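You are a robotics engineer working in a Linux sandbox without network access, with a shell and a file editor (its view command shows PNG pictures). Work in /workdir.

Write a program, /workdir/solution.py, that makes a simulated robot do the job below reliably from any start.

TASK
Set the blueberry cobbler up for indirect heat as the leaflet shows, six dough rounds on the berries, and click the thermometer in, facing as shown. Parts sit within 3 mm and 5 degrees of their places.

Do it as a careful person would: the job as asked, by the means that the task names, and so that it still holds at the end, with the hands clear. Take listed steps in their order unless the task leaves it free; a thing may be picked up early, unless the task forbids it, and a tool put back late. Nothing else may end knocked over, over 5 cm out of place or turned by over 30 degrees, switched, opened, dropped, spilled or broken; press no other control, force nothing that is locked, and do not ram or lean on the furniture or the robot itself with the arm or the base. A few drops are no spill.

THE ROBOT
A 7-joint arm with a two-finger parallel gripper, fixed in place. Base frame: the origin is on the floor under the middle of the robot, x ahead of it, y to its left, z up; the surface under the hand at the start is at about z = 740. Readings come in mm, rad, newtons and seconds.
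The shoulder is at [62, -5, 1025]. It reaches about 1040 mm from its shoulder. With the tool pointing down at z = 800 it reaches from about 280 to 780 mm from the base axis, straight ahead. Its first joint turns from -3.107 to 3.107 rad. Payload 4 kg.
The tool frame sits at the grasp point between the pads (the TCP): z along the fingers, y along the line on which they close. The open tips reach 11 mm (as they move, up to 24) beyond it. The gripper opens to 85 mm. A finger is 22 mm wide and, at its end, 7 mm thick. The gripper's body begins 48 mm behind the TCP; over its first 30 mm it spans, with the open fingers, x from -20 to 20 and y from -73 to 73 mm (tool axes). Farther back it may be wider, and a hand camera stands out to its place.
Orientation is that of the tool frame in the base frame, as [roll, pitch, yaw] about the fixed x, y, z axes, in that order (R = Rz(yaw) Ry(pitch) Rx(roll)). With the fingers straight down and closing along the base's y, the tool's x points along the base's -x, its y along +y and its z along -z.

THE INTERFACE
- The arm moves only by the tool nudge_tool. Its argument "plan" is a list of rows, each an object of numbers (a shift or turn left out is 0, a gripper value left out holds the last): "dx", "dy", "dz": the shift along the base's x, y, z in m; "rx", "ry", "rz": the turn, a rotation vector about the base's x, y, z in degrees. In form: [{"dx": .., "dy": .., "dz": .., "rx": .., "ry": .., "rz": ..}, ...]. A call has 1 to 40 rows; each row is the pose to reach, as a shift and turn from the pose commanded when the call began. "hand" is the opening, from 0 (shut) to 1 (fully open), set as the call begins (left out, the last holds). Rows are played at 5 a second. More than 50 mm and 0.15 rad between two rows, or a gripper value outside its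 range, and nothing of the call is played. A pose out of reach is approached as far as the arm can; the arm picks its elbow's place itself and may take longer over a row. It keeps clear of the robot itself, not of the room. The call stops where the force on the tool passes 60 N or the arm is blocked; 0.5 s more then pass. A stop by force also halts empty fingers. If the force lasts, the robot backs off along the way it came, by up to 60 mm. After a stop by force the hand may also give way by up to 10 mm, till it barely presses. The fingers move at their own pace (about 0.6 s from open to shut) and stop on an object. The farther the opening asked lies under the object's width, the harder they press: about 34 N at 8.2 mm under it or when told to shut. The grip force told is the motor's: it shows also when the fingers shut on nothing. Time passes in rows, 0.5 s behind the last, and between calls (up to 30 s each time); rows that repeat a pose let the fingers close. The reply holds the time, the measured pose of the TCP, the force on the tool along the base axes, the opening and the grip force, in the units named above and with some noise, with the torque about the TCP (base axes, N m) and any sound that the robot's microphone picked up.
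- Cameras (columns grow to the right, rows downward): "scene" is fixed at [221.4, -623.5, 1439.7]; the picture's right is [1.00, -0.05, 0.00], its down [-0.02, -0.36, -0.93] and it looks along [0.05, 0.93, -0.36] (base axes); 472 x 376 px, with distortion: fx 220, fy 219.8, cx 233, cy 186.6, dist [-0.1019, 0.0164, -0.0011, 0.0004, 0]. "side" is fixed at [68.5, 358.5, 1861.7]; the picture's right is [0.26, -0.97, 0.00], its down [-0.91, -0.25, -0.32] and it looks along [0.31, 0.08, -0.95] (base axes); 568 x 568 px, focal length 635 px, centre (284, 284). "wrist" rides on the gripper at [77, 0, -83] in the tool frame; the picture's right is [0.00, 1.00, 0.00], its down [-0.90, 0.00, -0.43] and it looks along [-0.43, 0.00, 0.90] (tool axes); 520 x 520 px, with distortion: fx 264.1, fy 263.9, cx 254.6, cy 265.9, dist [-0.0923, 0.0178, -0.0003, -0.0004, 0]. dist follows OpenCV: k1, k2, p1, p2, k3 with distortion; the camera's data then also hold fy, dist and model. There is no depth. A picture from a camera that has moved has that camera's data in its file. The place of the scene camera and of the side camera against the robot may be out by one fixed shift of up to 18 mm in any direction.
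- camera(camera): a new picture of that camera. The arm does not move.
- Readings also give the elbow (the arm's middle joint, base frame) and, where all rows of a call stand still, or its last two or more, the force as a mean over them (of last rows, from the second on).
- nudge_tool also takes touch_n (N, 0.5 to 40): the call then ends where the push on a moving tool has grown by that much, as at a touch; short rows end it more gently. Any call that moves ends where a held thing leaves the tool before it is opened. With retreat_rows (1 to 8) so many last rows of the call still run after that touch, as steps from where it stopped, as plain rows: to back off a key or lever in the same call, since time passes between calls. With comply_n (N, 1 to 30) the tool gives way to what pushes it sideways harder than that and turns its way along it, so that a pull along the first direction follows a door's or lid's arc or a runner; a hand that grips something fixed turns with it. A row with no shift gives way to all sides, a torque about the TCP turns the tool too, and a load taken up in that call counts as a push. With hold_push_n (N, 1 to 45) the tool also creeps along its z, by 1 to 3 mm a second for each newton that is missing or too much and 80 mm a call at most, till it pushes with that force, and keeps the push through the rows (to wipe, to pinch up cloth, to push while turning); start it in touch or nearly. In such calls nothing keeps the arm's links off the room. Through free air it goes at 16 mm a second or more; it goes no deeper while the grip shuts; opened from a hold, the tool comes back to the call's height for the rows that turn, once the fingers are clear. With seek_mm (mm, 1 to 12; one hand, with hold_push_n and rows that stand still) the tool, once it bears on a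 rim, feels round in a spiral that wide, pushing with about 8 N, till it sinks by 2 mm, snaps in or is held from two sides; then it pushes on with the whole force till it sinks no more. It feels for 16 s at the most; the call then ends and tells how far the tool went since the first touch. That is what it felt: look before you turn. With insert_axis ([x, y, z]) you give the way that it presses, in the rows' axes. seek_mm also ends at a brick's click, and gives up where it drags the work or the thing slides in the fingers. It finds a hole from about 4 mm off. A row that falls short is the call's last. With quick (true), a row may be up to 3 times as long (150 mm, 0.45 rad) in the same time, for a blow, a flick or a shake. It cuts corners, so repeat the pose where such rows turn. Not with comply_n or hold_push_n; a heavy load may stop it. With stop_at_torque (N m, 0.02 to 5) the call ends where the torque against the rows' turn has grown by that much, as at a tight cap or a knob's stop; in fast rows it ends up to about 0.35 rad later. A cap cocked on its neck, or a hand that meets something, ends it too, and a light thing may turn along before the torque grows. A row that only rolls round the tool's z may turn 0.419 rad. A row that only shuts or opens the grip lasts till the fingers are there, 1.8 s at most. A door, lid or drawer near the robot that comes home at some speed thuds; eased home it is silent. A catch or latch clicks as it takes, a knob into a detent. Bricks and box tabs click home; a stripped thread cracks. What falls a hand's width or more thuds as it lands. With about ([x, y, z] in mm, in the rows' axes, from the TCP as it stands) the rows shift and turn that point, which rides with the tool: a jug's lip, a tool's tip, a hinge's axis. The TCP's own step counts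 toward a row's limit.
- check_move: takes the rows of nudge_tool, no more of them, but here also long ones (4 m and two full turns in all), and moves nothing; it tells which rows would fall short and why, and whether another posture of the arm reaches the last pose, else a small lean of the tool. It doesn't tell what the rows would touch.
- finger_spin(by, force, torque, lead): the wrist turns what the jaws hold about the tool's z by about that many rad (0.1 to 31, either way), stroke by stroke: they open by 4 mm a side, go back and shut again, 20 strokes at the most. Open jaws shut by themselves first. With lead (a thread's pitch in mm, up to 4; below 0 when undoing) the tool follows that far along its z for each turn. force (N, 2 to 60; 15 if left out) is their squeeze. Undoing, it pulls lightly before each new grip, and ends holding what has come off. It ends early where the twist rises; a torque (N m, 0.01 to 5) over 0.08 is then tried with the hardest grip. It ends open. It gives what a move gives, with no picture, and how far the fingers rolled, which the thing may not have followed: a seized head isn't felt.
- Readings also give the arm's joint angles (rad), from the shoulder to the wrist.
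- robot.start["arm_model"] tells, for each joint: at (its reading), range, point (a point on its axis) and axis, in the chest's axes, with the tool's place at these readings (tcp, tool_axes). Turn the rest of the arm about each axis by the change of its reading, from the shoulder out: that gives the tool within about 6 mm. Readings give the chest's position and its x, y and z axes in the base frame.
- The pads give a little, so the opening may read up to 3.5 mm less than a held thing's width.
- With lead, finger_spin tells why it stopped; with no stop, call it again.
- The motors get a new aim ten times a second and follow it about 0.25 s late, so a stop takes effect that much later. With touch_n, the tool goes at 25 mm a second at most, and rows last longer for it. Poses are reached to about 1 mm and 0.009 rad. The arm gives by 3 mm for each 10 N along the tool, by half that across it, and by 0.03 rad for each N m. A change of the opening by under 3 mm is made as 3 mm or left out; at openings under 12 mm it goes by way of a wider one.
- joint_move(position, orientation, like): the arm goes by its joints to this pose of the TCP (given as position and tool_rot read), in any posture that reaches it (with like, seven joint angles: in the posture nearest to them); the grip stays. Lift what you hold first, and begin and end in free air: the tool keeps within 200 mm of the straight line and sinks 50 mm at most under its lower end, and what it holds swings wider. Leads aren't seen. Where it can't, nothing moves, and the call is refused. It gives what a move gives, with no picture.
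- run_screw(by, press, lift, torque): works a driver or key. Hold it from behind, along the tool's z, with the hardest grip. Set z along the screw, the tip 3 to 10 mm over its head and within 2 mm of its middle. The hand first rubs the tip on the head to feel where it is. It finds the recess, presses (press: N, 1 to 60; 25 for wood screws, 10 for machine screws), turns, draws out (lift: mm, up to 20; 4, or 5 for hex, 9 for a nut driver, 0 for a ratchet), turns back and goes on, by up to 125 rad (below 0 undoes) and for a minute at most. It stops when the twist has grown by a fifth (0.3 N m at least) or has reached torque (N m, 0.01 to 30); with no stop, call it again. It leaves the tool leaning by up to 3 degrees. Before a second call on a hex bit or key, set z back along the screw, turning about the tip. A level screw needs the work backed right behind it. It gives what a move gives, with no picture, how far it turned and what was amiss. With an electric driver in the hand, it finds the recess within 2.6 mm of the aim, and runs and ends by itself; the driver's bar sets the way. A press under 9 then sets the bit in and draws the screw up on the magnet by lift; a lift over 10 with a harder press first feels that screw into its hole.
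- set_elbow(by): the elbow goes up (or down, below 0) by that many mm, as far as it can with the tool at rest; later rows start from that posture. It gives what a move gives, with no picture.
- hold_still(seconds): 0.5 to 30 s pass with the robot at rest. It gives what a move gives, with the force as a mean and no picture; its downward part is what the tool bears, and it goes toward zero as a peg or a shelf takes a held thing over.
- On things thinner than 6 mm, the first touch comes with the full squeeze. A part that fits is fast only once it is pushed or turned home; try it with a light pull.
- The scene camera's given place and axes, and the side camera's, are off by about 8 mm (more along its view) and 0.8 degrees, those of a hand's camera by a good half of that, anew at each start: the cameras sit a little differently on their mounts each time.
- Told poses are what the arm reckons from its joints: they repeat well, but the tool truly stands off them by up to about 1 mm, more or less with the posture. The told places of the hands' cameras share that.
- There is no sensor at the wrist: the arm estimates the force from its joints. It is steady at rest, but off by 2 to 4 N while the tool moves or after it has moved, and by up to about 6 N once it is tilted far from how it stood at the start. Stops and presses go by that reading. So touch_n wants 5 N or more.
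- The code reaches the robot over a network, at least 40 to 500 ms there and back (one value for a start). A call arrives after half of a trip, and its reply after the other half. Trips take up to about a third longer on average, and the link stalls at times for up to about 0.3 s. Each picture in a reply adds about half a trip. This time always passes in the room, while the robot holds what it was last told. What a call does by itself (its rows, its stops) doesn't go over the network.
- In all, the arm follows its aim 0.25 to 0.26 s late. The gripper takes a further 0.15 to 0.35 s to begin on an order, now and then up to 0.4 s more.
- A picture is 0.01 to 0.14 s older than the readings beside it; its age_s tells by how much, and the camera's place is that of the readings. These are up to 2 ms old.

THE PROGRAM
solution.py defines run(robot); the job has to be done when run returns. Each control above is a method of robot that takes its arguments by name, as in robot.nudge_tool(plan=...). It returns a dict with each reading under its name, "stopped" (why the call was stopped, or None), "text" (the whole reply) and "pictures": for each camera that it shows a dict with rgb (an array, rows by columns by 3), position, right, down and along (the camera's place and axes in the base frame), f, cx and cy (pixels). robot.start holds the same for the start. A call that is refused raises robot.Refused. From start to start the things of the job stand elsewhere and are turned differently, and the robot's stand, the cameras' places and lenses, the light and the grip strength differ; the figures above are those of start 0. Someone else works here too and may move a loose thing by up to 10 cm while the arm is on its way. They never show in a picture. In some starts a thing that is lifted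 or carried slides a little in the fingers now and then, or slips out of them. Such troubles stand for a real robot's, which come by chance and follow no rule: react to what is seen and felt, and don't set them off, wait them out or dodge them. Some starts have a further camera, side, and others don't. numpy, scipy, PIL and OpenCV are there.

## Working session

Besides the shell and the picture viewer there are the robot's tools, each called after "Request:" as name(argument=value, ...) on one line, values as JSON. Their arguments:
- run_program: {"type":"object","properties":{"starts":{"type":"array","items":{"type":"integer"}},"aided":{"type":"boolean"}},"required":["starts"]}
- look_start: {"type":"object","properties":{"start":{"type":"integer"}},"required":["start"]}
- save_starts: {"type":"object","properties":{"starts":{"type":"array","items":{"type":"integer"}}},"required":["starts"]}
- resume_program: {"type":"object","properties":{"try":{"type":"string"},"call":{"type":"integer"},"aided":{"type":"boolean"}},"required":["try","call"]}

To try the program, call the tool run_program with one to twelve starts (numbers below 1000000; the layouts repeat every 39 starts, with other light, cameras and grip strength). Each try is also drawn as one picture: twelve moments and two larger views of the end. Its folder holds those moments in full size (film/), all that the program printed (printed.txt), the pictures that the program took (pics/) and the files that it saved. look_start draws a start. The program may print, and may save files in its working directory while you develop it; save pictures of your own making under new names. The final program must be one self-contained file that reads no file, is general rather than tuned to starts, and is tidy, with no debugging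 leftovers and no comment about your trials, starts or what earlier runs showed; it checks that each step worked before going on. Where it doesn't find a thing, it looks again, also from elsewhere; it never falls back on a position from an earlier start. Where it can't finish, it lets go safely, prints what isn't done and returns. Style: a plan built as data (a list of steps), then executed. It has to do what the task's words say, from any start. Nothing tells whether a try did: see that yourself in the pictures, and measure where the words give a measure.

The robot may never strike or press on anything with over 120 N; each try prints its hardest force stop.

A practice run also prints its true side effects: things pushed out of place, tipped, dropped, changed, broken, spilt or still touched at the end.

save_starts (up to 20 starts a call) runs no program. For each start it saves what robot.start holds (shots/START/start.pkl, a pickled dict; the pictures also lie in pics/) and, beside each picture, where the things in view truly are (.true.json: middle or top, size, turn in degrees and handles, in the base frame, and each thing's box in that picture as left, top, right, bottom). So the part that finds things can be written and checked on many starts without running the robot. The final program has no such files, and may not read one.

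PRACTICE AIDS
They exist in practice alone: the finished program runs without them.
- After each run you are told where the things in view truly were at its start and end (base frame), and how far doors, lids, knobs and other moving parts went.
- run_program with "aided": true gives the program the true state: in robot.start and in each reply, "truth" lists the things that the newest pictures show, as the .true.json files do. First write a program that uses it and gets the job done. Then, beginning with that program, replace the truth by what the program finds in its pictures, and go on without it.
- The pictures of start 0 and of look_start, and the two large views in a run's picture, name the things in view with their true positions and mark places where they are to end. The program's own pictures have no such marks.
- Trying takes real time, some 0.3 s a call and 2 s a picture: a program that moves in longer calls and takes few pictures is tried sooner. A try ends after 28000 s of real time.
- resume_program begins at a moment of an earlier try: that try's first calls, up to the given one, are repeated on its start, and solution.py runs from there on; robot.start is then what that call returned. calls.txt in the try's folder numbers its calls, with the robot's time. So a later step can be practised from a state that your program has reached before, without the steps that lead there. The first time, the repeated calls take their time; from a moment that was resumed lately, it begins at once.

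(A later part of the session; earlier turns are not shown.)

```bash
cd /workdir && cat src/p1_geometry.py src/p3_room.py src/p4_arm.py src/p5_parts.py
```

```text
"""Sets the blueberry cobbler up for indirect heat, as the leaflet shows.

Lengths are in mm and angles in degrees (joint angles in rad). A pose is a 4 x 4 matrix in the base frame.
"""
import re
from collections import namedtuple
from contextlib import suppress
from functools import lru_cache, partial
from itertools import cycle, product
from operator import attrgetter, itemgetter

import cv2
import numpy as np
from scipy import fft
from scipy.optimize import least_squares
from scipy.spatial.transform import Rotation


# ---------------------------------------------------------------------------------------------------- geometry

def vec(*values):
    return np.array(values, float)


UP = vec(0, 0, 1)


def unit(v):
    return v / (np.linalg.norm(v, axis=-1, keepdims=True) + 1e-12)


def wrap(angle):
    return (angle + 180) % 360 - 180


def both_ways(angle):
    """The short and the long way round to turn by an angle."""
    return wrap(angle), wrap(angle) - 360 * np.sign(wrap(angle))


def heading(v):
    return np.degrees(np.arctan2(v[1], v[0]))


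def shift(x=0., y=0., z=0.):
    pose = np.eye(4)
    pose[:3, 3] = x, y, z
    return pose


def turn(axis, angle):
    """A turn about "x", "y", "z" or a vector."""
    axis = np.eye(3)["xyz".index(axis)] if isinstance(axis, str) else unit(axis)
    pose = np.eye(4)
    pose[:3, :3] = cv2.Rodrigues(axis * np.radians(angle))[0]
    return pose


def twist(step):
    """The pose made of a shift (three values) and a rotation vector in degrees (three more)."""
    pose = shift(*step[:3])
    pose[:3, :3] = cv2.Rodrigues(np.radians(step[3:]))[0]
    return pose


def about(point, pose):
    """The motion `pose`, carried out about `point`."""
    return shift(*point) @ pose @ shift(*-point)


def inverse(pose):
    return np.linalg.inv(pose)


def apply(pose, points):
    return np.asarray(points, float) @ pose[:3, :3].T + pose[:3, 3]


def place(pose):
    return pose[:3, 3]


def yaw(pose):
    return heading(pose[:3, 0])


def tilt(pose):
    return np.degrees(np.arccos(np.clip(pose[2, 2], -1, 1)))


def level(pose):
    return shift(*place(pose)) @ turn("z", yaw(pose))


def rotation_between(a, b):
    """The rotation vector, in degrees about the base's axes, that turns pose a to pose b."""
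    return Rotation.from_matrix(b[:3, :3] @ a[:3, :3].T).as_rotvec(degrees=True)


def gap(a, b):
    """Distance and angle between two poses."""
    return np.linalg.norm(place(a) - place(b)), np.linalg.norm(rotation_between(a, b))


def blend(a, b, share):
    pose = twist(np.r_[0, 0, 0, rotation_between(a, b) * share]) @ a
    pose[:3, 3] = place(a) + (place(b) - place(a)) * share
    return pose


# ---------------------------------------------------------------------------------------------------- the robot

SHOULDER = vec(60, 0, 1024.8)
UPPER_ARM, FOREARM, WRIST_TO_TCP = 420.8, 314.3, 309.5
FULL_OPENING = 85.
CAMERA_TILT = 25.5
CAMERA = shift(77, 0, -83) @ turn("y", -CAMERA_TILT) @ turn("z", 90)


def bearing(point):
    return heading(point - SHOULDER)


def joints_for(tool):
    """The joint angles for a tool pose, with the elbow straight up."""
    w = place(tool) - WRIST_TO_TCP * tool[:3, 2] - SHOULDER
    q1 = np.arctan2(w[1], w[0])
    q4 = np.arccos(np.clip((w @ w - UPPER_ARM ** 2 - FOREARM ** 2) / (2 * UPPER_ARM * FOREARM), -1, 1))
    q2 = np.arctan2(np.hypot(w[0], w[1]), w[2]) - np.arctan2(FOREARM * np.sin(q4), UPPER_ARM + FOREARM * np.cos(q4))
    m = (turn("z", np.degrees(q1)) @ turn("y", np.degrees(q2 + q4))).T @ tool @ turn("z", 180)
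    return vec(q1, q2, 0, q4, -np.arctan2(m[1, 2], m[0, 2]), np.arccos(np.clip(m[2, 2], -1, 1)),
               -np.arctan2(m[2, 1], -m[2, 0]))


def tool_at(joints):
    q = np.degrees(joints)
    return (shift(*SHOULDER) @ turn("z", q[0]) @ turn("y", q[1]) @ shift(z=UPPER_ARM) @ turn("z", -q[2])
            @ turn("y", q[3]) @ shift(z=FOREARM) @ turn("z", -q[4]) @ turn("y", q[5]) @ turn("z", 180 - q[6])
            @ shift(z=WRIST_TO_TCP))


def ease(tool):
    """How far, in rad, the arm stays from the ends of its comfortable range at this pose. Below 0: out of reach."""
    q = joints_for(tool)
    return min(q[3] - .4, 2.45 - q[3], 2.0 - abs(q[4]), q[5] - .2, 1.98 - q[5], 2.8 - abs(q[6]))


def hand(towards, lean=0.):
    """The tool pointing down with its camera on the side `towards`, the fingers leaning that way by `lean`."""
    return turn("z", towards) @ turn("y", -lean) @ turn("x", 180)


def fingertip(opening):
    """How far the fingertips reach beyond the TCP."""
    return 10.3 + 57.15 * (np.sqrt(1 - ((opening / 2 - 5) / 57.15) ** 2) - .755)


def finger_sections(opening):
    """Cross-sections of a finger and its linkage: z, half the width in x, inner y and outer y."""
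    y, z = opening / 2, fingertip(opening)
    return np.array([(z, 11, y, y + 7), (z - 3.6, 11, y, y + 7), (z - 10, 11, y, y + 13.5), (z - 32, 11, y, y + 14),
                     (z - 38, 14, y, y + 17), (z - 56, 14, y - 4, y + 31), (-62, 20, 0, y / 2 + 52), (-78, 20, 0, 45)])


# ---------------------------------------------------------------------------------------------------- room to move

# A box with round upright corners; with a `wall`, only a ring of that thickness.
Solid = namedtuple("Solid", "pose half corner wall")


def slab(a, b, bottom, top, corner=0., wall=0., at=(0, 0)):
    return Solid(shift(*at, (bottom + top) / 2), vec(a, b, (top - bottom) / 2), corner, wall)


def posed(pose, solids):
    return [solid._replace(pose=pose @ solid.pose) for solid in solids]


def box_distance(excess):
    return np.linalg.norm(np.maximum(excess, 0), axis=-1) + np.minimum(excess.max(-1), 0)


def distance(solid, points):
    """How far the points lie outside a solid; inside it, below 0."""
    excess = abs((points - place(solid.pose)) @ solid.pose[:3, :3]) - solid.half
    sideways = box_distance(excess[..., :2] + solid.corner) - solid.corner
    if solid.wall:
        sideways = abs(sideways + solid.wall / 2) - solid.wall / 2
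    return box_distance(np.stack([sideways, excess[..., 2]], -1))


def clearances(points, solids, horizon=60.):
    """The least distance of the points from each of the solids, as far as the horizon."""
    points = points.reshape(-1, 3)
    gaps = []
    for solid in solids:
        reach = abs(solid.pose[:3, :3]) @ solid.half + horizon
        near = points[(abs(points - place(solid.pose)) < reach).all(1)]
        gaps.append(min(distance(solid, near).min(), horizon) if len(near) else horizon)
    return np.array(gaps)


def surface(solids, spacing):
    """Points all over the outside of the solids."""
    clouds = []
    for solid in solids:
        ticks = [np.linspace(-half, half, int(np.ceil(2 * half / spacing)) + 1) for half in solid.half]
        points = np.stack(np.meshgrid(*ticks), -1).reshape(-1, 3)
        points = points[(abs(points) > solid.half - 1e-6).any(1)]
        inner = np.clip(points[:, :2], solid.corner - solid.half[:2], solid.half[:2] - solid.corner)
        beyond = points[:, :2] - inner
        points[:, :2] = inner + unit(beyond) * np.minimum(np.linalg.norm(beyond, axis=1, keepdims=True), solid.corner)
        clouds.append(apply(solid.pose, points))
    return np.vstack(clouds)


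HAND_BODY = surface([slab(46, 46, -350, -78, 46), slab(21, 17, -115, -77, at=(82, 0)),
                     slab(20, 20, -130, -85, at=(-37, 0)), slab(40, 46, -180, -125, 15, at=(40, 0))], 24)


@lru_cache
def hand_points(opening):
    """Points all over the hand, in the tool's frame."""
    sections = finger_sections(opening)
    sections = np.vstack([sections, (sections[1:] + sections[:-1]) / 2])
    return np.vstack([HAND_BODY, [(x * half, side * y, z) for z, half, *ys in sections for y in np.linspace(*ys, 3)
                                  for x in (-1, -.5, 0, .5, 1) for side in (-1, 1)]])


def swept(poses, points):
    return np.array([apply(pose, points) for pose in poses])


def backed(tool, by):
    """The tool drawn back as nearly upwards as it can go without the pads moving across their faces."""
    closing = tool[:3, 1]
    return shift(*by * unit(UP - closing[2] * closing)) @ tool


def risk(tool, opening, solids):
    """How awkward and tight it is to work at this pose: infinite where it is out of reach or the hand won't fit."""
    slack = min(ease(tool), ease(backed(tool, 60)))
    if slack < -.2:
        return np.inf
    gaps = clearances(apply(tool, hand_points(opening)), solids, 25.)
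    if gaps.min() < 0:
        return np.inf
    return np.exp(-gaps / 3).sum() + .3 * np.exp(-slack / .1) + .02 * abs(joints_for(tool)[6])


# ---------------------------------------------------------------------------------------------------- the arm

class Trouble(Exception):
    """Something didn't go as planned. The step may be tried again."""


ROW_KEYS = "dx", "dy", "dz", "rx", "ry", "rz"
ROWS_A_SECOND, MOST_ROWS, TURN_SPEED = 5, 40, 38.


class Arm:
    def __init__(self, robot):
        self.robot = robot
        self.mount = None
        self.clicked = False
        self.read(robot.start)

    def read(self, reply):
        self.reply = reply
        self.pose = shift(*reply["position"])
        self.pose[:3, :3] = Rotation.from_euler("xyz", reply["tool_rot"]).as_matrix()
        self.joints = vec(*reply["joint angles"])
        self.opening = reply["opening"]
        self.clicked |= bool(re.search(r"^heard.*(snap|click)", reply["text"], re.MULTILINE))

    def shoot(self):
        reply = self.robot.camera(camera="wrist")
        shot = Shot(reply["pictures"]["wrist"], self.opening, self.mount)
        dev_shot(self, reply, shot)  #dev
        return shot

    def nudge(self, poses, **options):
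        """Plays the poses as rows and tells whether they ran to their end."""
        rows = [np.r_[(place(pose) - place(self.pose)) / 1000, rotation_between(self.pose, pose)] for pose in poses]
        self.read(self.robot.nudge_tool(plan=[dict(zip(ROW_KEYS, map(float, row))) for row in rows], **options))
        dev_nudge(self, poses, options)  #dev
        return not self.reply["stopped"] and "out of reach" not in self.reply["text"]

    def follow(self, poses, speed=200., **options):
        """Goes through the poses, starting and stopping gently, and tells whether it got to the last."""
        poses = [self.pose, *poses]
        legs = [gap(a, b) for a, b in zip(poses, poses[1:])]
        clock = np.cumsum([0] + [max(length / speed, angle / TURN_SPEED, 1e-3) for length, angle in legs])
        needed = 1.5 * ROWS_A_SECOND * clock[-1]
        calls = int(np.ceil(needed / (MOST_ROWS - 1)))
        beats = np.linspace(0, 1, int(np.ceil(needed / calls)) + 1)[1:]
        for call in range(calls):
            times = (call + beats ** 2 * (3 - 2 * beats)) / calls * clock[-1]
            marks = np.minimum(np.interp(times, clock, range(len(poses))), len(legs) - 1e-9)
            rows = [blend(poses[int(mark)], poses[int(mark) + 1], mark % 1) for mark in marks]
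            if not self.nudge(rows + rows[-1:], **options):
                return False
        return True

    def go(self, *poses, speed=200., **options):
        if not self.follow(poses, speed, **options):
            raise Trouble(f"the arm stopped short ({self.reply['stopped'] or 'out of reach'})")

    def swing(self, goal):
        """Goes by the joints to the posture with the elbow straight up."""
        joints = joints_for(goal)
        angles = Rotation.from_matrix(goal[:3, :3]).as_euler("xyz")
        try:
            self.read(self.robot.joint_move(position=place(goal).tolist(), orientation=angles.tolist(),
                                            like=joints.tolist()))
        except self.robot.Refused:
            log("joint_move refused", place(goal), joints)  #dev
            self.go(*[tool_at(q) for q in np.linspace(self.joints, joints, 30)[1:]])
        if gap(self.pose, goal)[0] > 15:
            raise Trouble("the arm didn't get where it was sent")

    def set_opening(self, opening):
        """The fingers may halt at a first touch. From too near their aim, they only get there by way of a wider one."""
        for _ in range(4):
            if self.nudge([self.pose] * 3, hand=opening / FULL_OPENING):
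                break
            if .8 < self.opening - opening < 3.5:
                self.nudge([self.pose] * 3, hand=(self.opening + 4) / FULL_OPENING)


# ---------------------------------------------------------------------------------------------------- parts and grips

# `tool` is the tool's pose in the part's frame. The fingers come in at the opening `enter`, are told to go to `shut`,
# then read within `reads`, and let go at `leave`.
Grip = namedtuple("Grip", "tool enter shut reads leave cost")
LEANS = (0, 12, -12, 24, 35, 45)
UPRIGHT = turn("y", 90)


def pads(orientation, spot, width, ahead=0.):
    """The tool with its fingertips, `width` apart, at `spot`, and then moved `ahead` along their ends."""
    return shift(*spot) @ orientation @ shift(x=ahead, z=-fingertip(width))


def sine(angle):
    return np.sin(np.radians(angle))


SHIELD_GRIPS = [
    Grip(pads(hand(along + back, lean), (*wall, 5 + abs(sine(lean)) * (11 - 12 * abs(sine(lean)))), 3, 12 * sine(lean)),
         25, 0, (1.5, 7), 25, cost + abs(lean) / 150)
    for wall, along, cost in (((0, -78.5), 0, 0), ((113.5, 0), 90, .3)) for back in (0, 180) for lean in LEANS]
TRIVET_GRIPS = [Grip(pads(hand(90, lean), (x, 0, 22), 48), 55, 30, (44, 51), 55, abs(lean) / 100 + abs(x) / 30)
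                for x in (0, 22, -22, 44, -44, 66, -66) for lean in LEANS]
DISH_GRIPS = [
    Grip(pads(turn("x", 13) @ hand(towards, lean), (0, -60.3, 32.6 + 11 * abs(sine(lean))), 4),
         25, 0, (2, 12), 25, abs(lean) / 40)
    for towards in (0, 180) for lean in (0, 10, -10, 20)]
ROUND_GRIPS = [Grip(pads(hand(0, lean), (0, 0, 2), 42, 8 * sine(lean)),
                    enter, 41.5, (33, 46), 46.5, cost + abs(lean) / 100)
               for enter, cost in ((58, 0), (50, .3)) for lean in LEANS]
STEEP_GRIPS = [Grip(pads(hand(0, lean), (0, 0, 0), 42) @ shift(z=past),
                    enter, 41.5, (33, 46), 50, cost + shallow + min(lean, 75) / 100)
               for enter, cost in ((58, 0), (50, .3)) for past, shallow in ((6, 0), (0, .5)) for lean in range(25, 195, 13)]
EDGE_GRIPS = [Grip(pads(turn("y", -90) @ hand(towards), (past, 0, 0), 19), enter, 18, (12, 23), 30, cost + shallow)
              for enter, cost in ((36, 1.5), (29, 1.8)) for past, shallow in ((4, 0), (-6, .4)) for towards in (90, -90)]
RIM_GRIPS = [Grip(pads(hand(towards, lean), (0, 0, max(-3.5, 11 * abs(sine(lean)) - 10)), 46, 7 * sine(lean)),
                  enter, 30, (42, 49), 58, cost + abs(lean) / 100 + abs(sine(towards)) / 4)
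             for enter, cost in ((60, 0), (53, .3)) for towards in (0, 25, -25, 180, 155, -155, 45, -45, 135, -135)
             for lean in (*LEANS, 55, 65)]
COLLAR_GRIPS = [Grip(pads(hand(towards, lean), (37, 0, -3.5), 16, min(lean / 4, 6)),
                     enter, 0, (12, 18), 28, cost + lean / 100)
                for enter, cost in ((28, 1), (21, 1.4)) for towards in (0, 180) for lean in (0, 12, 24, 35)]
STANDING_GRIPS = [Grip(pads(hand(0, lean), (7, 0, 2.5), 46), opening, 30, (42, 49), opening, cost + narrow)
                  for lean, cost in ((50, 0), (42, .2), (56, .2)) for opening, narrow in ((60, 0), (53, .2))]
FACE_GRIPS = [Grip(inverse(UPRIGHT) @ pads(hand(towards, lean), (0, 0, 7), 14), 34, 0, (11, 18), 34, abs(lean) / 60)
              for towards in (90, -90) for lean in (0, 12, -12, 24, 35)]

# How a held part may slip: from one of the `guesses` on, with a `freedom` as in `fit`. A
# slip is made up for once a shift or turn passes its `notice`; those without one vanish as the part is set down.
Slipping = namedtuple("Slipping", "shape guesses freedom notice")
NEVER = np.inf
WALL_SLIPS = [shift(x=-6), shift(x=6), shift(z=6), *[turn("x", angle) for angle in (-18, -12, -6, 6, 12, 18)],
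              *[turn("y", sign * angle) for angle in range(4, 41, 4) for sign in (-1, 1)]]
DIAL_SLIPS = [*[shift(**{axis: by}) for axis in "xz" for by in (-5, 5)],
              *[turn("y", pitch) @ turn("z", spin) for pitch in range(-30, 31, 10) for spin in range(-21, 22, 7)]]
SHIELD_SLIPPING = Slipping(SHIELD, WALL_SLIPS, vec(3, .5, 3, 5, 5, .5), vec(2.7, NEVER, 4.5, NEVER, 3, NEVER))
TRIVET_SLIPPING = SHIELD_SLIPPING._replace(shape=TRIVET)
DISH_SLIPPING = SHIELD_SLIPPING._replace(shape=DISH)
DIAL_SLIPPING = Slipping(HELD_THERMOMETER, DIAL_SLIPS, vec(2, .5, 2, 1, 3, 3), vec(2.7, NEVER, 2.7, NEVER, 3.5, 2.5))

# `afar` is the shape to search for and `sure` the support that counts as seen. `levels` are the heights over the
# table at which the part may lie flat; the last is the one in the stack.
Part = namedtuple("Part", "shape afar sure levels solids grips slipping", defaults=((), None))

GRATE_PART = Part(GRATE, GRATE, .5, (0,), [
    slab(146, 96, 0, GRATE_TOP), slab(10.5, 10.5, 0, SOCKET_TOP, 10.5, at=SOCKET_PLACE[:2]),
    *[slab(14, 14, 0, 26, at=(x - 14, y)) for x in (-110, 110) for y in (-75, 75)]])
SHIELD_PART = Part(SHIELD, SHIELD, .7, (0, 17.4), [slab(115, 80, 0, 3, 10), slab(115, 80, 0, 20, 10, 3)],
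                   SHIELD_GRIPS, SHIELD_SLIPPING)
TRIVET_PART = Part(TRIVET, TRIVET, .7, (0, 21.2), [slab(109.5, 74.5, 0, 30)], TRIVET_GRIPS, TRIVET_SLIPPING)
DISH_PART = Part(DISH, DISH, .48, (0, 51.2), [
    slab(88, 59, 0, 34, 20), slab(94, 65.5, 0, 50.5, 24, 5.7), *[slab(15, 28, 42, 50, at=(x, 0)) for x in (-112, 112)]],
    DISH_GRIPS, DISH_SLIPPING)
ROUND_PART = Part(ROUND, ROUND_FROM_AFAR, .5, (10, 18, 27.4, 38, 115.2, 95.2), [slab(22, 22, -10, 10, 22)], ROUND_GRIPS)
THERMOMETER_PART = Part(THERMOMETER, DIAL, .62, (7.7, 15.7, 25.1), [
    slab(23, 23, -7.5, 7.5, 23), slab(16, 4, -4, 4, at=(39, 0)), slab(3, 8, -7.5, 7.5, at=(37, 0))],
    RIM_GRIPS + COLLAR_GRIPS, DIAL_SLIPPING)
BOARD_PART = Part(BOARD, BOARD, .45, (0,), [slab(115, 65, 0, 8)])
BLOCK_PART = Part(BLOCK, BLOCK, .85, (0,), [slab(30, 30, 0, 22)])
LEAFLET_PART = Part(LEAFLET, LEAFLET_FOOT, .7, (2,), [
    Solid(turn("x", 63) @ shift(0, 149, -20), vec(214, 152, 22), 0, 0), slab(214, 60, 0, 140, at=(0, 135))])


class Thing:
    """A part on the table. `home` is where it was found, `spot` its place on the grate once its turn has come."""

    def __init__(self, part, pose=None):
        self.part, self.pose, self.home, self.spot = part, pose, None, None
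        self.fallen = False
        self.name = part.shape.name
        self.small = min(part.shape.size[:2]) < 30

    def solids(self):
        return posed(self.pose, self.part.solids)

    def top(self):
        return apply(self.pose, (0, 0, self.part.shape.size[2]))

    def footprint(self):
        return self.pose, self.part.afar.size

    def steep(self):
        """Whether the thing leans so far that it has to be laid flat before it can be put in its place."""
        return tilt(self.pose) > (STEEP if self.small else 6)

    def spins(self):
        """The turns that leave the thing looking the same."""
        return [turn("z", angle) for angle in np.arange(0, 360, self.part.shape.symmetry or 7.5)]

    def turned_like(self, other):
        """Of the poses that leave the thing looking the same, the one nearest to the other pose."""
        return min((self.pose @ spin for spin in self.spins()), key=lambda pose: gap(pose, other)[1])
```

```bash
cd /workdir && cat src/p2_vision.py
```

```text
# ---------------------------------------------------------------------------------------------------- pictures

def warmth(rgb):
    return 250 * (rgb[..., :1] - rgb[..., 2:]) / (rgb.sum(-1, keepdims=True) + 40)


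CUES = {
    "dark": lambda rgb: -rgb.mean(-1, keepdims=True),
    "bright": lambda rgb: rgb[..., :2].mean(-1, keepdims=True),
    "steel": lambda rgb: 2 * rgb[..., 2:],
    "dough": lambda rgb: rgb @ np.float32([[-.8], [2.1], [-.9]]),
    "warm": warmth,
    "blue": lambda rgb: -warmth(rgb),
    "any": lambda rgb: rgb / 3 ** .5,
}
AXES = (1, 0), (0, 1)


def sample(image, pixels):
    """The picture's values at any array of pixel places; channels make the last axis."""
    flat = pixels.reshape(-1, pixels.shape[-2], 2).astype(np.float32)
    values = cv2.remap(image, flat, None, cv2.INTER_LINEAR, borderMode=cv2.BORDER_REPLICATE)
    return values.reshape(*pixels.shape[:-1], -1)


class Shot:
    """A picture of the wrist camera. `mount` is how the camera truly sits, against its told pose."""

    def __init__(self, picture, opening, mount):
        self.rgb = np.asarray(picture["rgb"], np.float32)
        self.focal = vec(picture["f"], picture.get("fy", picture["f"]))
        self.centre = vec(picture["cx"], picture["cy"])
        self.distortion = vec(*picture.get("dist", np.zeros(5)))
        self.told = shift(*picture["position"])
        self.told[:3, :3] = Rotation.from_matrix(np.c_[picture["right"], picture["down"], picture["along"]]).as_matrix()
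        self.tool = self.told @ inverse(CAMERA)
        self.opening = opening
        self.cues, self.slopes = {}, {}
        self.seat(mount)

    def seat(self, mount):
        """Takes on the camera's mount (None while unknown) and masks the hand out."""
        self.pose = self.told if mount is None else self.told @ mount
        self.eye = place(self.pose)
        self.free = np.zeros(self.rgb.shape[:2], np.uint8)
        self.free[5:-5, 5:-5] = 1
        rim = 56 if mount is None else 9
        blocks = [[(x, y, z) for x in (-24, 24) for y in (-40, 40) for z in (-48, -70)]]
        sections = finger_sections(self.opening)[:-1]
        for side in (-1, 1):
            for pair in zip(sections, sections[1:]):
                blocks.append([(x * half, side * y, z) for z, half, *ys in pair for y in ys for x in (-1, 1)])
        for block in blocks:
            hull = cv2.convexHull(self.project(apply(self.tool, block)).astype(np.int32))
            cv2.fillConvexPoly(self.free, hull, 0)
            cv2.polylines(self.free, [hull], True, 0, rim)

    def project(self, points):
        c = (points - self.eye) @ self.pose[:3, :3]
        x, y = (c[..., i] / np.maximum(c[..., 2], 1) for i in (0, 1))
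        k1, k2, p1, p2, k3 = self.distortion
        r2 = np.minimum(x * x + y * y, 4)
        g = 1 + r2 * (k1 + r2 * (k2 + r2 * k3))
        return self.centre + self.focal * np.stack([x * g + 2 * p1 * x * y + p2 * (r2 + 2 * x * x),
                                                    y * g + 2 * p2 * x * y + p1 * (r2 + 2 * y * y)], -1)

    def rays(self, pixels):
        """The lines of sight through pixels, in the camera's axes."""
        flat = ((pixels - self.centre) / self.focal).reshape(-1, 1, 2)
        ideal = cv2.undistortPointsIter(flat, np.eye(3), self.distortion, None, None, (3, 30, 1e-9))[:, 0]
        return unit(np.c_[ideal, np.ones(len(ideal))])

    def shows(self, pixels):
        column, row = (np.clip(pixels[..., i], 0, self.free.shape[1 - i] - 1).astype(int) for i in (0, 1))
        return self.free[row, column] > 0

    def colours(self, points):
        """The colours of those of the points that are in view."""
        pixels = self.project(points)
        return sample(self.rgb, pixels)[self.shows(pixels)]

    def cue(self, name):
        if name not in self.cues:
            self.cues[name] = cv2.GaussianBlur(CUES[name](self.rgb), (0, 0), .6)
        return self.cues[name]

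    def slope(self, cue, pixels, normals):
        """How steeply the cue falls along `normals`; for "any", how steeply the colour changes."""
        if cue not in self.slopes:
            self.slopes[cue] = [cv2.Sobel(self.cue(cue), cv2.CV_32F, *order, scale=-1 / 8) for order in AXES]
        fall = sum(sample(self.slopes[cue][i], pixels) * normals[:, None, i, None] for i in (0, 1))
        return np.linalg.norm(fall, axis=-1) if cue == "any" else fall[..., 0]


# ---------------------------------------------------------------------------------------------------- shapes

# Points along a part's edges, each with the edge's direction and the way outwards, in which the `cue` falls. A `rib`
# of that half-width falls on both sides. The edge is only seen where the line of sight, outwards over upwards, has
# a slope within `view`.
Edges = namedtuple("Edges", "points along outward cue rib view")
# A shape's `edges` are a list of those, or a function that gives the list for the place of the eye.
Shape = namedtuple("Shape", "name edges size symmetry")
ALWAYS, FROM_INSIDE = (-np.inf, np.inf), (-np.inf, 0)


def line(a, b, cue, rib=0., view=ALWAYS, spacing=6.):
    a, b = vec(*a), vec(*b)
    count = max(2, int(np.linalg.norm(b - a) / spacing))
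    along = np.tile(unit(b - a), (count, 1))
    points = a + (b - a) * ((np.arange(count) + .5) / count)[:, None]
    return Edges(points, along, unit(np.cross(along, UP)), cue, rib, view)


def arc(centre, radius, cue, rib=0., view=ALWAYS, span=(0, 360), spacing=2.):
    count = max(2, int(np.radians(span[1] - span[0]) * radius / spacing))
    angle = np.radians(span[0] + (span[1] - span[0]) * (np.arange(count) + .5) / count)
    outward = np.c_[np.cos(angle), np.sin(angle), 0 * angle]
    return Edges(vec(*centre) + radius * outward, np.cross(UP, outward), outward, cue, rib, view)


def join(*pieces):
    return Edges(*(np.vstack([piece[i] for piece in pieces]) for i in range(3)), *pieces[0][3:])


def outline(a, b, z, corner, *style):
    """A rectangle of half-sizes a and b with round corners."""
    pieces = []
    for k, (x, y) in enumerate([(a, b), (b, a)] * 2):
        quarter = turn("z", 90 * k)
        pieces.append(line(*apply(quarter, [(x, corner - y, z), (x, y - corner, z)]), *style, spacing=4.))
        if corner:
            middle = apply(quarter, (x - corner, y - corner, z))
            pieces.append(arc(middle, corner, *style, span=(90 * k, 90 * k + 90), spacing=4.))
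    return join(*pieces)


ROUND_BODY = np.vstack([arc((0, 0, z), radius, "dough").points for z, radius in ((-10, 21.3), (2, 22.6), (10, 20.5))])


def round_edges(eye):
    """The edges that a dough round shows to the eye: its silhouette, and where a face meets the side."""
    flat = unit(ROUND_BODY - eye) @ np.linalg.svd(eye[None])[2][1:].T
    ring = cv2.convexHull(flat.astype(np.float32), returnPoints=False)[:, 0]
    ring = np.r_[ring, ring[0]]
    run = np.r_[0, np.cumsum(np.linalg.norm(np.diff(flat[ring], axis=0), axis=1))]
    points = np.stack([np.interp(np.linspace(0, run[-1], 61)[1:], run, values) for values in ROUND_BODY[ring].T], 1)
    edges = [Edges(points, unit(np.roll(points, 1, 0) - np.roll(points, -1, 0)), unit(points), "dough", 0, ALWAYS)]
    if abs(unit(eye)[2]) > .5:
        z, radius = (10, 19.95) if eye[2] > 0 else (-10, 20.65)
        edges.append(arc((0, 0, z), radius, "bright", 0, (.15, np.inf)))
    return edges


GRATE_TOP, SOCKET_TOP = 18., 34.
SOCKET_PLACE = vec(130.5, -78, SOCKET_TOP)
GRATE = Shape("grate", [
    outline(145.7, 95.9, 16.6, 0, "dark", 0, FROM_INSIDE),
    join(*[line((x, -62, 17.6), (x, 62, 17.6), "steel", 4.5, spacing=12.) for x in np.arange(-6, 7) * 20.1]),
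], (146, 96, 26), 180)
SOCKET = Shape("socket", [arc((0, 0, 0), 10.3, "any", spacing=1.5), arc((0, 0, -2.2), 3.3, "dark", spacing=.8)],
               (11, 11, 0), 0)
SHIELD = Shape("heat shield", [
    outline(112.2, 77.2, 19.6, 9, "warm", 0, FROM_INSIDE),
    outline(113.5, 78.5, 19.8, 10, "bright", 1.1),
], (115, 80, 20), 180)
TRIVET = Shape("trivet", [
    outline(107, 72, 25.2, 0, "any", 1.4),
    join(*[line((x, -66, 28.2), (x, 66, 28.2), "any", 1.3, spacing=8.) for x in np.arange(-4, 5) * 22]),
], (110, 75, 30), 180)
DISH = Shape("dish", [
    outline(91, 62.7, 48.7, 21, "blue", 2.6),
    join(*[line((x, -14, 46), (x, 14, 46), "blue", 4., spacing=4.) for x in (-121, 121)],
         *[line((97 * s, y, 46), (110 * s, y, 46), "blue", 4., spacing=4.) for s in (-1, 1) for y in (-24, 24)]),
], (127, 65, 52), 180)
ROUND = Shape("dough round", round_edges, (22, 22, 10), 0)
ROUND_FROM_AFAR = ROUND._replace(edges=[arc((0, 0, 9.5), 21, "dough")])
ROUND_ON_EDGE = Shape("round on its edge", [outline(11, 22, 0, 5, "dough")], (11, 22, 0), 180)
ROUND_FACE = ROUND._replace(edges=[arc((0, 0, 10), 20.9, "dough", 0, (-np.inf, -.22), spacing=1.),
                                   arc((0, 0, 10), 20.3, "bright", 0, (.15, np.inf), spacing=1.)])
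DIAL = Shape("dial", [arc((0, 0, 7), 21.3, "any")], (23, 23, 7), 0)
STEM = [line((25, 0, 0), (34, 0, 0), "any", 3.8, spacing=.7), line((42, 0, 0), (51, 0, 0), "any", 2.8, spacing=.7),
        join(*[line((38, 4.5 * s, 1), (38, 7.5 * s, 1), "any", 2.3, spacing=.5) for s in (-1, 1)])]
THERMOMETER = Shape("thermometer", DIAL.edges + STEM, (54, 23, 7), 360)
COLLAR = [join(*[line(*[(x, 8 * side * np.sin(b), 8 * np.cos(b)) for b in (a, a + .2)], "any")
                 for side in (-1, 1) for a in np.arange(*span, .2)]) for x, span in ((39.5, (.4, 1.3)), (34.5, (1.9, 2.6)))]
TIP = join(*[line((52.5, 2.5 * side, 0), (55.3, .3 * side, 0), "any", spacing=.4) for side in (-1, 1)])
HELD_THERMOMETER = THERMOMETER._replace(edges=[arc((0, 0, 7), 21, "any", spacing=4.), *STEM[:2], *COLLAR, TIP])
BOARD = Shape("board", [outline(115, 65, 7.5, 0, "warm")], (115, 65, 8), 180)
BLOCK = Shape("block", [outline(30, 30, 22, 0, "any"), arc((0, 0, 22), 4, "dark", spacing=1.5)], (30, 30, 22), 90)
SHEET = [(-210, 0, 0), (210, 0, 0), (210, 135, 265), (-210, 135, 265)]
LEAFLET = Shape("leaflet", [line(SHEET[i], SHEET[(i + 1) % 4], "steel", spacing=12.) for i in range(4)],
                (210, 30, 265), 360)
LEAFLET_FOOT = LEAFLET._replace(edges=LEAFLET.edges[:1])


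# ---------------------------------------------------------------------------------------------------- finding things

# `support` is the share of the edge in view that the pictures bear out, `doubt` the worst error to expect of the place.
Sighting = namedtuple("Sighting", "pose support doubt")
UNSEEN = Sighting(None, 0., np.inf)
Match = namedtuple("Match", "shot points normals found weight")

FLAT = vec(30, 30, .01, .01, .01, 15)
LEVEL = vec(30, 30, 10, .01, .01, 15)
LOOSE = vec(30, 30, 10, 15, 15, 15)
NO_SPIN = vec(1, 1, 1, 1, 1, .001)
AS_IT_IS, UPSIDE_DOWN = np.eye(4), turn("x", 180)
STEEP = 40.


def hidden(eye, points, blockers):
    """Which of the points lie behind the top of one of the blockers, given as (pose, size)."""
    behind = np.zeros(len(points), bool)
    for pose, (a, b, top) in blockers:
        start, ends = apply(inverse(pose), eye), apply(inverse(pose), points)
        share = (top - start[2]) / np.minimum(ends[:, 2] - start[2], -1e-6)
        cross = start + (ends - start) * share[:, None]
        behind |= (share < 1) & (abs(cross[:, 0]) < a + 2) & (abs(cross[:, 1]) < b + 2)
    return behind


def match_edges(shot, edges, pose, reach, blockers=()):
    """Looks for each edge point in the picture, up to `reach` pixels to either side of where it should be."""
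    points, along, outward = apply(pose, edges.points), edges.along @ pose[:3, :3].T, edges.outward @ pose[:3, :3].T
    pixels = shot.project(points)
    way = unit(shot.project(points + along) - pixels)
    normals = np.c_[way[:, 1], -way[:, 0]]
    normals *= np.where(((shot.project(points + outward) - pixels) * normals).sum(1) < 0, -1, 1)[:, None]
    across = unit(np.cross(along, points - shot.eye))
    half = abs(((shot.project(points + edges.rib * across) - pixels) * normals).sum(1))[:, None]
    seen = shot.shows(pixels + normals * (half + 1)) & shot.shows(pixels - normals * (half + 1))
    seen &= ~hidden(shot.eye, points, blockers)
    sight = shot.eye - points
    slant = (sight * outward).sum(1) / (abs(sight @ pose[:3, 2]) + 1e-6)
    seen &= (edges.view[0] < slant) & (slant < edges.view[1])
    if not seen.any():
        return None
    pixels, normals, half = pixels[seen], normals[seen], half[seen]
    steps = np.arange(-reach - .5, reach + .6, .5)
    strength = shot.slope(edges.cue, pixels[:, None] + normals[:, None] * (steps + half)[..., None], normals)
    if edges.rib:
        other = shot.slope(edges.cue, pixels[:, None] + normals[:, None] * (steps - half)[..., None], -normals)
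        strength = (np.sqrt(np.maximum(strength, 0) + 1) + np.sqrt(np.maximum(other, 0) + 1)) ** 2 / 4 - 1
    peaks = (strength[:, 1:-1] >= strength[:, :-2]) & (strength[:, 1:-1] > strength[:, 2:])
    best = np.argmax(peaks * strength[:, 1:-1] / (1 + (steps[1:-1] / reach) ** 2), 1)
    rows = np.arange(len(best))
    left, top, right = (strength[rows, best + k] for k in range(3))
    offset = steps[best + 1] + np.clip(.25 * (left - right) / np.minimum(left - 2 * top + right, -1e-6), -.5, .5)
    weight = peaks[rows, best] * np.clip((top - 1.5) / 3, 0, 1)
    return Match(shot, edges.points[seen], normals, (pixels * normals).sum(1) + offset, weight)


def misses(matches, pose):
    return np.concatenate([(m.shot.project(apply(pose, m.points)) * m.normals).sum(1) - m.found for m in matches])


def fit(shape, shots, guess, freedom=FLAT, reach=6., blockers=(), pivot=None):
    """Moves a shape from `guess` onto its edges in the pictures. `freedom` tells how far it may be off: three shifts
    and three turns, in its own frame or that of the `pivot`."""
    pivot = guess if pivot is None else pivot
    rest = inverse(pivot) @ guess
    step = np.zeros(6)
    while True:
        pose = pivot @ twist(step) @ rest
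        matches = [match_edges(shot, edges, pose, reach, blockers) for shot in shots for edges in (
            shape.edges(apply(inverse(pose), shot.eye)) if callable(shape.edges) else shape.edges)]
        matches = [m for m in matches if m is not None]
        if not matches:
            return Sighting(guess, 0., np.inf)
        weight = np.concatenate([m.weight for m in matches])
        miss = misses(matches, pose)
        slopes = np.stack([misses(matches, pivot @ twist(step + .05 * e) @ rest) - miss for e in np.eye(6)], 1) / .05
        change = np.zeros(6)
        for _ in range(4):
            trust = weight / (1 + ((miss + slopes @ change) / (reach / 3.5)) ** 2) ** 2
            normal = slopes.T * trust @ slopes + np.diag(freedom ** -2.)
            change = -np.linalg.solve(normal, slopes.T @ (trust * miss) + step / freedom ** 2)
        step += change
        if reach <= 2:
            support = np.mean(weight * (abs(miss + slopes @ change) < 1))
            doubt = np.sqrt(np.linalg.eigvalsh(np.linalg.inv(normal)[:3, :3]).max())
            return Sighting(pivot @ twist(step) @ rest, support, doubt)
        reach *= .8


def plan_view(shots, cue, plane, extent, cell):
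    """The direction of the cue's edges, as complex numbers, on a grid in the x and y of the pose `plane`."""
    ticks = np.arange(-extent, extent, cell)
    grid = apply(plane, np.stack([*np.meshgrid(ticks, ticks), np.zeros((len(ticks),) * 2)], -1))
    total, weights = 0, 1e-9
    for shot in shots:
        pixels = shot.project(grid)
        image = cv2.GaussianBlur(sample(shot.cue(cue), pixels), (0, 0), .6)
        fall = -(cv2.Sobel(image, cv2.CV_32F, 1, 0) + 1j * cv2.Sobel(image, cv2.CV_32F, 0, 1)) / 8
        if cue == "any":
            fall = (fall ** 2).sum(-1)
        sharpness = apply(inverse(plane), shot.eye)[2] * 300 ** 2 / np.linalg.norm(grid - shot.eye, axis=-1) ** 3
        weight = shot.shows(pixels) * sharpness ** 2
        total = total + weight * fall / (abs(fall) + (16 if cue == "any" else 4))
        weights = weights + weight
    return total / weights


def search(shape, shots, plane, radius, count, taken=()):
    """The likeliest poses of a shape that lies on a plane, within `radius` of the origin of the pose `plane`, and not
    in one of the `taken` places, given as (pose, size)."""
    cell = 3. if max(shape.size) > 80 else 2.
    extent = radius + np.hypot(*shape.size[:2]) + 10
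    top = plane @ shift(z=shape.edges[0].points[0, 2])
    views = {cue: plan_view(shots, cue, top, extent, cell) for cue in {edges.cue for edges in shape.edges}}
    side = len(next(iter(views.values())))
    size = (fft.next_fast_len(side),) * 2
    spectra = {cue: fft.fft2(view.astype(np.complex64), size) for cue, view in views.items()}
    best, angles = np.full((side, side), -1.), np.zeros((side, side))
    for angle in np.arange(0, max(shape.symmetry, 1), 1.2 * np.degrees(cell / np.hypot(*shape.size[:2])) * 1.5):
        overlap = 0
        for edges in shape.edges:
            spin = np.exp(1j * np.radians(angle))
            points, outward = (spin * (v[:, 0] + 1j * v[:, 1]) for v in (edges.points, edges.outward))
            template = np.zeros(size, np.complex64)
            for way in (outward, -outward) if edges.rib else (outward,):
                cells = (points + edges.rib * way) / cell
                index = np.round(cells.imag).astype(int), np.round(cells.real).astype(int)
                np.add.at(template, index, (way ** 2 if edges.cue == "any" else way) / (2 if edges.rib else 1))
            overlap = overlap + spectra[edges.cue] * np.conj(fft.fft2(template))
        score = fft.ifft2(overlap).real[:side, :side]
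        angles[score > best] = angle
        best = np.maximum(best, score)
    x, y = np.meshgrid(*[np.arange(side) * cell - extent] * 2)
    best[np.hypot(x, y) > radius] = -1
    for pose, size in taken:
        local = apply(inverse(pose) @ plane, np.stack([x, y, 0 * x], -1))
        best[(abs(local[..., :2]) < vec(*size[:2]) + min(shape.size[:2]) / 2).all(-1)] = -1
    poses = []
    for _ in range(count):
        at = np.unravel_index(best.argmax(), best.shape)
        if best[at] <= 0:
            break
        poses.append(plane @ shift(x[at], y[at]) @ turn("z", angles[at]))
        best[np.hypot(x - x[at], y - y[at]) < 15] = -1
    return poses


def best_pair(shots, shape, pose):
    """Two shots that show a shape at this pose large and complete, if possible from places well apart."""
    points = apply(pose, shape.edges[0].points)

    def worth(shot):
        sight = shot.eye - place(pose)
        return shot.shows(shot.project(points)).mean() ** 3 * sight[2] / np.linalg.norm(sight) ** 3
    first, *others = sorted(shots, key=worth, reverse=True)
    others.sort(key=lambda shot: worth(shot) * min(np.linalg.norm(shot.eye - first.eye) + 20, 120), reverse=True)
    return [first, *others[:1]]


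def best_fit(shape, shots, guesses, *how):
    return max((fit(shape, shots, guess, *how) for guess in guesses), key=attrgetter("support"), default=UNSEEN)


def fit_grate(shape, shots, centre, radius, freedom):
    """Finds the grate near `centre`. A fit may catch on the next bar or the frame's inner edge, so it tries those."""
    best = best_fit(shape, shots, search(shape, shots, shift(*centre), radius, 4), freedom)
    while best.pose is not None:
        guesses = [best.pose @ shift(x, y) for x, y in product((-20, 0, 20), (-10, 0, 10)) if x or y]
        other = best_fit(shape, shots, guesses, freedom)
        if other.support < best.support + .02:
            break
        best = other
    return best


def fit_round(shots, guess, sides):
    """Fits a round with one of these sides up. One that doesn't fit well at once may lean in any direction."""
    best = fit(ROUND, shots, guess, LOOSE * NO_SPIN)
    if not .4 < best.support < .9 or STEEP < tilt(guess) < 180 - STEEP:
        return best
    upright = shift(*place(best.pose)) @ turn("z", yaw(guess))
    leans = [upright, *(upright @ turn(turn("z", angle)[:3, 0], 20) for angle in range(0, 360, 45))]
    other = best_fit(ROUND, shots, [lean @ side for lean in leans for side in sides], LOOSE * NO_SPIN, 4.)
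    return other if other.support > best.support + .02 else best


def shows_underside(shots, pose):
    """Whether a round that lies flat is upside down: its underside is a little wider than its top."""
    wider = []
    for shot in shots:
        face = fit(ROUND_FACE, [shot], pose, FLAT * NO_SPIN, 3.).pose
        pixel = np.linalg.norm(shot.eye - place(face)) / shot.focal[0]
        matches = [match_edges(shot, edges, face, 2.5) for edges in ROUND_FACE.edges]
        wider += [-pixel * np.median(misses([m], face)[m.weight > .5]) for m in matches if m and (m.weight > .5).sum() > 6]
    return len(wider) > 1 and np.mean(wider) > .13


def true_side_up(shots, pose, before):
    """Which way up a fallen round is: told by its face where it lies flat, by how it was before where it stands."""
    upright = pose if tilt(pose) < 90 else pose @ UPSIDE_DOWN
    if tilt(upright) < 1:
        over = shows_underside(shots, upright)
    else:
        over = tilt(upright) > STEEP and upright[:3, 2] @ before[:3, 2] < 0
    return upright @ UPSIDE_DOWN if over else upright


def tumbled(shape, shots, foot, radius):
    """Likely poses of a large part that has fallen and may lean on something, near a point on the table."""
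    sightings = []
    for height, slope in product((15, 35, 55, 75), (0, 12, 24, 36)):
        for angle in np.linspace(0, 360, max(slope // 2, 1), endpoint=False):
            plane = shift(*foot + height * UP) @ turn(turn("z", angle)[:3, 0], slope)
            sightings += [fit(shape, shots, guess, LOOSE, 8.) for guess in search(shape, shots[:1], plane, radius, 1)]
    sightings.sort(key=attrgetter("support"), reverse=True)
    return [fit(shape, shots, sighting.pose, LOOSE, 12.).pose for sighting in sightings[:10]]


def tumbled_rounds(shots, foot, radius, heights):
    """Likely poses of a round that has fallen and may stand on its edge or lean on something."""
    poses = []
    for plane in (shift(*foot + height * UP) for height in heights):
        poses += [pose @ turn("y", angle) for pose in search(ROUND_ON_EDGE, shots, plane, radius, 8)
                  for angle in (60, 90, -60)]
        poses += search(ROUND_FROM_AFAR, shots, plane, radius, 8)
    return [pose for pose in poses if any(is_dough(shot, pose) for shot in shots)]


def top_colours(shot, pose, height, radius):
    rings = [arc((0, 0, height), radius * share, "any", spacing=1.).points for share in (.25, .5, .75, 1)]
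    return shot.colours(apply(pose, np.vstack(rings)))


def is_dough(shot, pose):
    """Whether the top is pale yellow, or as nearly so as it can look where the picture is burnt out."""
    colours = top_colours(shot, shift(*place(pose)), 10 * abs(pose[2, 2]), 12)
    if not len(colours):
        return False
    red, green, blue = np.median(colours, 0)
    return green - blue > (2 if green > 253 else .05 * green) and red - green < .6 * (green - blue)


def shows_print(shot, pose):
    """Whether the thermometer's side that the pose calls its top is the printed one rather than the plain back."""
    grey = top_colours(shot, pose, 7, 16).mean(1)
    return np.percentile(abs(np.diff(grey)), 93) > .08 * np.median(grey)


def plain_discs(shot, radius, height):
    """Poses that a plain disc at about this height would have, if it were one of the smooth ovals in the picture."""
    image = cv2.GaussianBlur(shot.rgb, (0, 0), .8)
    rough = np.linalg.norm([cv2.Sobel(image, cv2.CV_32F, *order, scale=1 / 8) for order in AXES], axis=(0, 3))
    poses = []
    for limit in (2.5, 5):
        smooth = cv2.morphologyEx(np.uint8(rough < limit) * shot.free, cv2.MORPH_OPEN, np.ones((3, 3), np.uint8))
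        for contour in cv2.findContours(smooth, cv2.RETR_LIST, cv2.CHAIN_APPROX_NONE)[0]:
            if not 40 < len(contour) < 400:
                continue
            rays = shot.rays(contour[:, 0].astype(float)) @ shot.pose[:3, :3].T
            sight = unit(rays.mean(0))
            far = (height - shot.eye[2]) / sight[2]
            if not 0 < far < 600:
                continue
            u = unit(np.cross(sight, (1, 0, 0)))
            v = np.cross(sight, u)
            flat = far * rays / (rays @ sight)[:, None] @ np.c_[u, v]
            (x, y), axes, angle = cv2.fitEllipse(flat.astype(np.float32))
            aligned = np.exp(-1j * np.radians(angle)) * (flat - (x, y)) @ (1, 1j)
            ragged = np.std(2 * np.hypot(aligned.real / axes[0], aligned.imag / axes[1]))
            minor, major = vec(*axes) + 4 * far / shot.focal[0]
            if ragged > .08 or abs(major / 2 / radius - 1) > .15:
                continue
            aside = (u * np.cos(np.radians(angle)) + v * np.sin(np.radians(angle))) * np.sqrt(major ** 2 - minor ** 2)
            poses += [shift(*shot.eye + far * sight + x * u + y * v)
                      @ turn(np.cross(UP, normal), np.degrees(np.arccos(normal[2])))
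                      for normal in (unit(side * aside - minor * sight) for side in (-1, 1)) if normal[2] > .6]
    return poses


def aim_stem(shots, dial):
    """Turns a lying thermometer about its dial to where the stem shows best, and tells how well it shows."""
    poses = np.array([dial @ turn("z", a) @ turn("y", b) for a in range(0, 360, 3) for b in (-8, 0, 8)])
    if tilt(dial) > 22:
        poses = poses[poses[:, 2, 0] > .85 * np.sin(np.radians(tilt(dial)))]
    total = 0
    for shot in shots:
        contrasts = []
        for edges in STEM:
            points = edges.points @ poses[:, :3, :3].transpose(0, 2, 1) + poses[:, None, :3, 3]
            along = edges.along @ poses[:, :3, :3].transpose(0, 2, 1)
            aside = unit(np.cross(along, points - shot.eye)) * (edges.rib + 2.2)
            middle, left, right = (sample(shot.rgb, shot.project(points + k * aside)) for k in (0, 1, -1))
            ridge = np.maximum(((middle - left) * (middle - right)).sum(-1), 0) ** .5
            contrast = np.minimum(3 * ridge / ((middle + left + right).mean(-1) + 1), .6)
            contrasts.append((contrast * shot.shows(shot.project(points))).mean(1))
        total = total + np.mean(np.sqrt(contrasts), 0) ** 2 / len(shots)
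    return poses[total.argmax()], total.max()


def fit_thermometer(shots, guess):
    """Fits a lying thermometer: the dial first, then the stem."""
    dial = fit(DIAL, shots, guess, vec(10, 10, 5, 5, 5, .01), 5.)
    pose, stem = aim_stem(shots, dial.pose)
    whole = fit(THERMOMETER, shots, pose, vec(10, 10, 5, 2, 2, 5), 3.)
    return whole._replace(support=(dial.support + whole.support) / 2 * min(stem / .25, 1))
```

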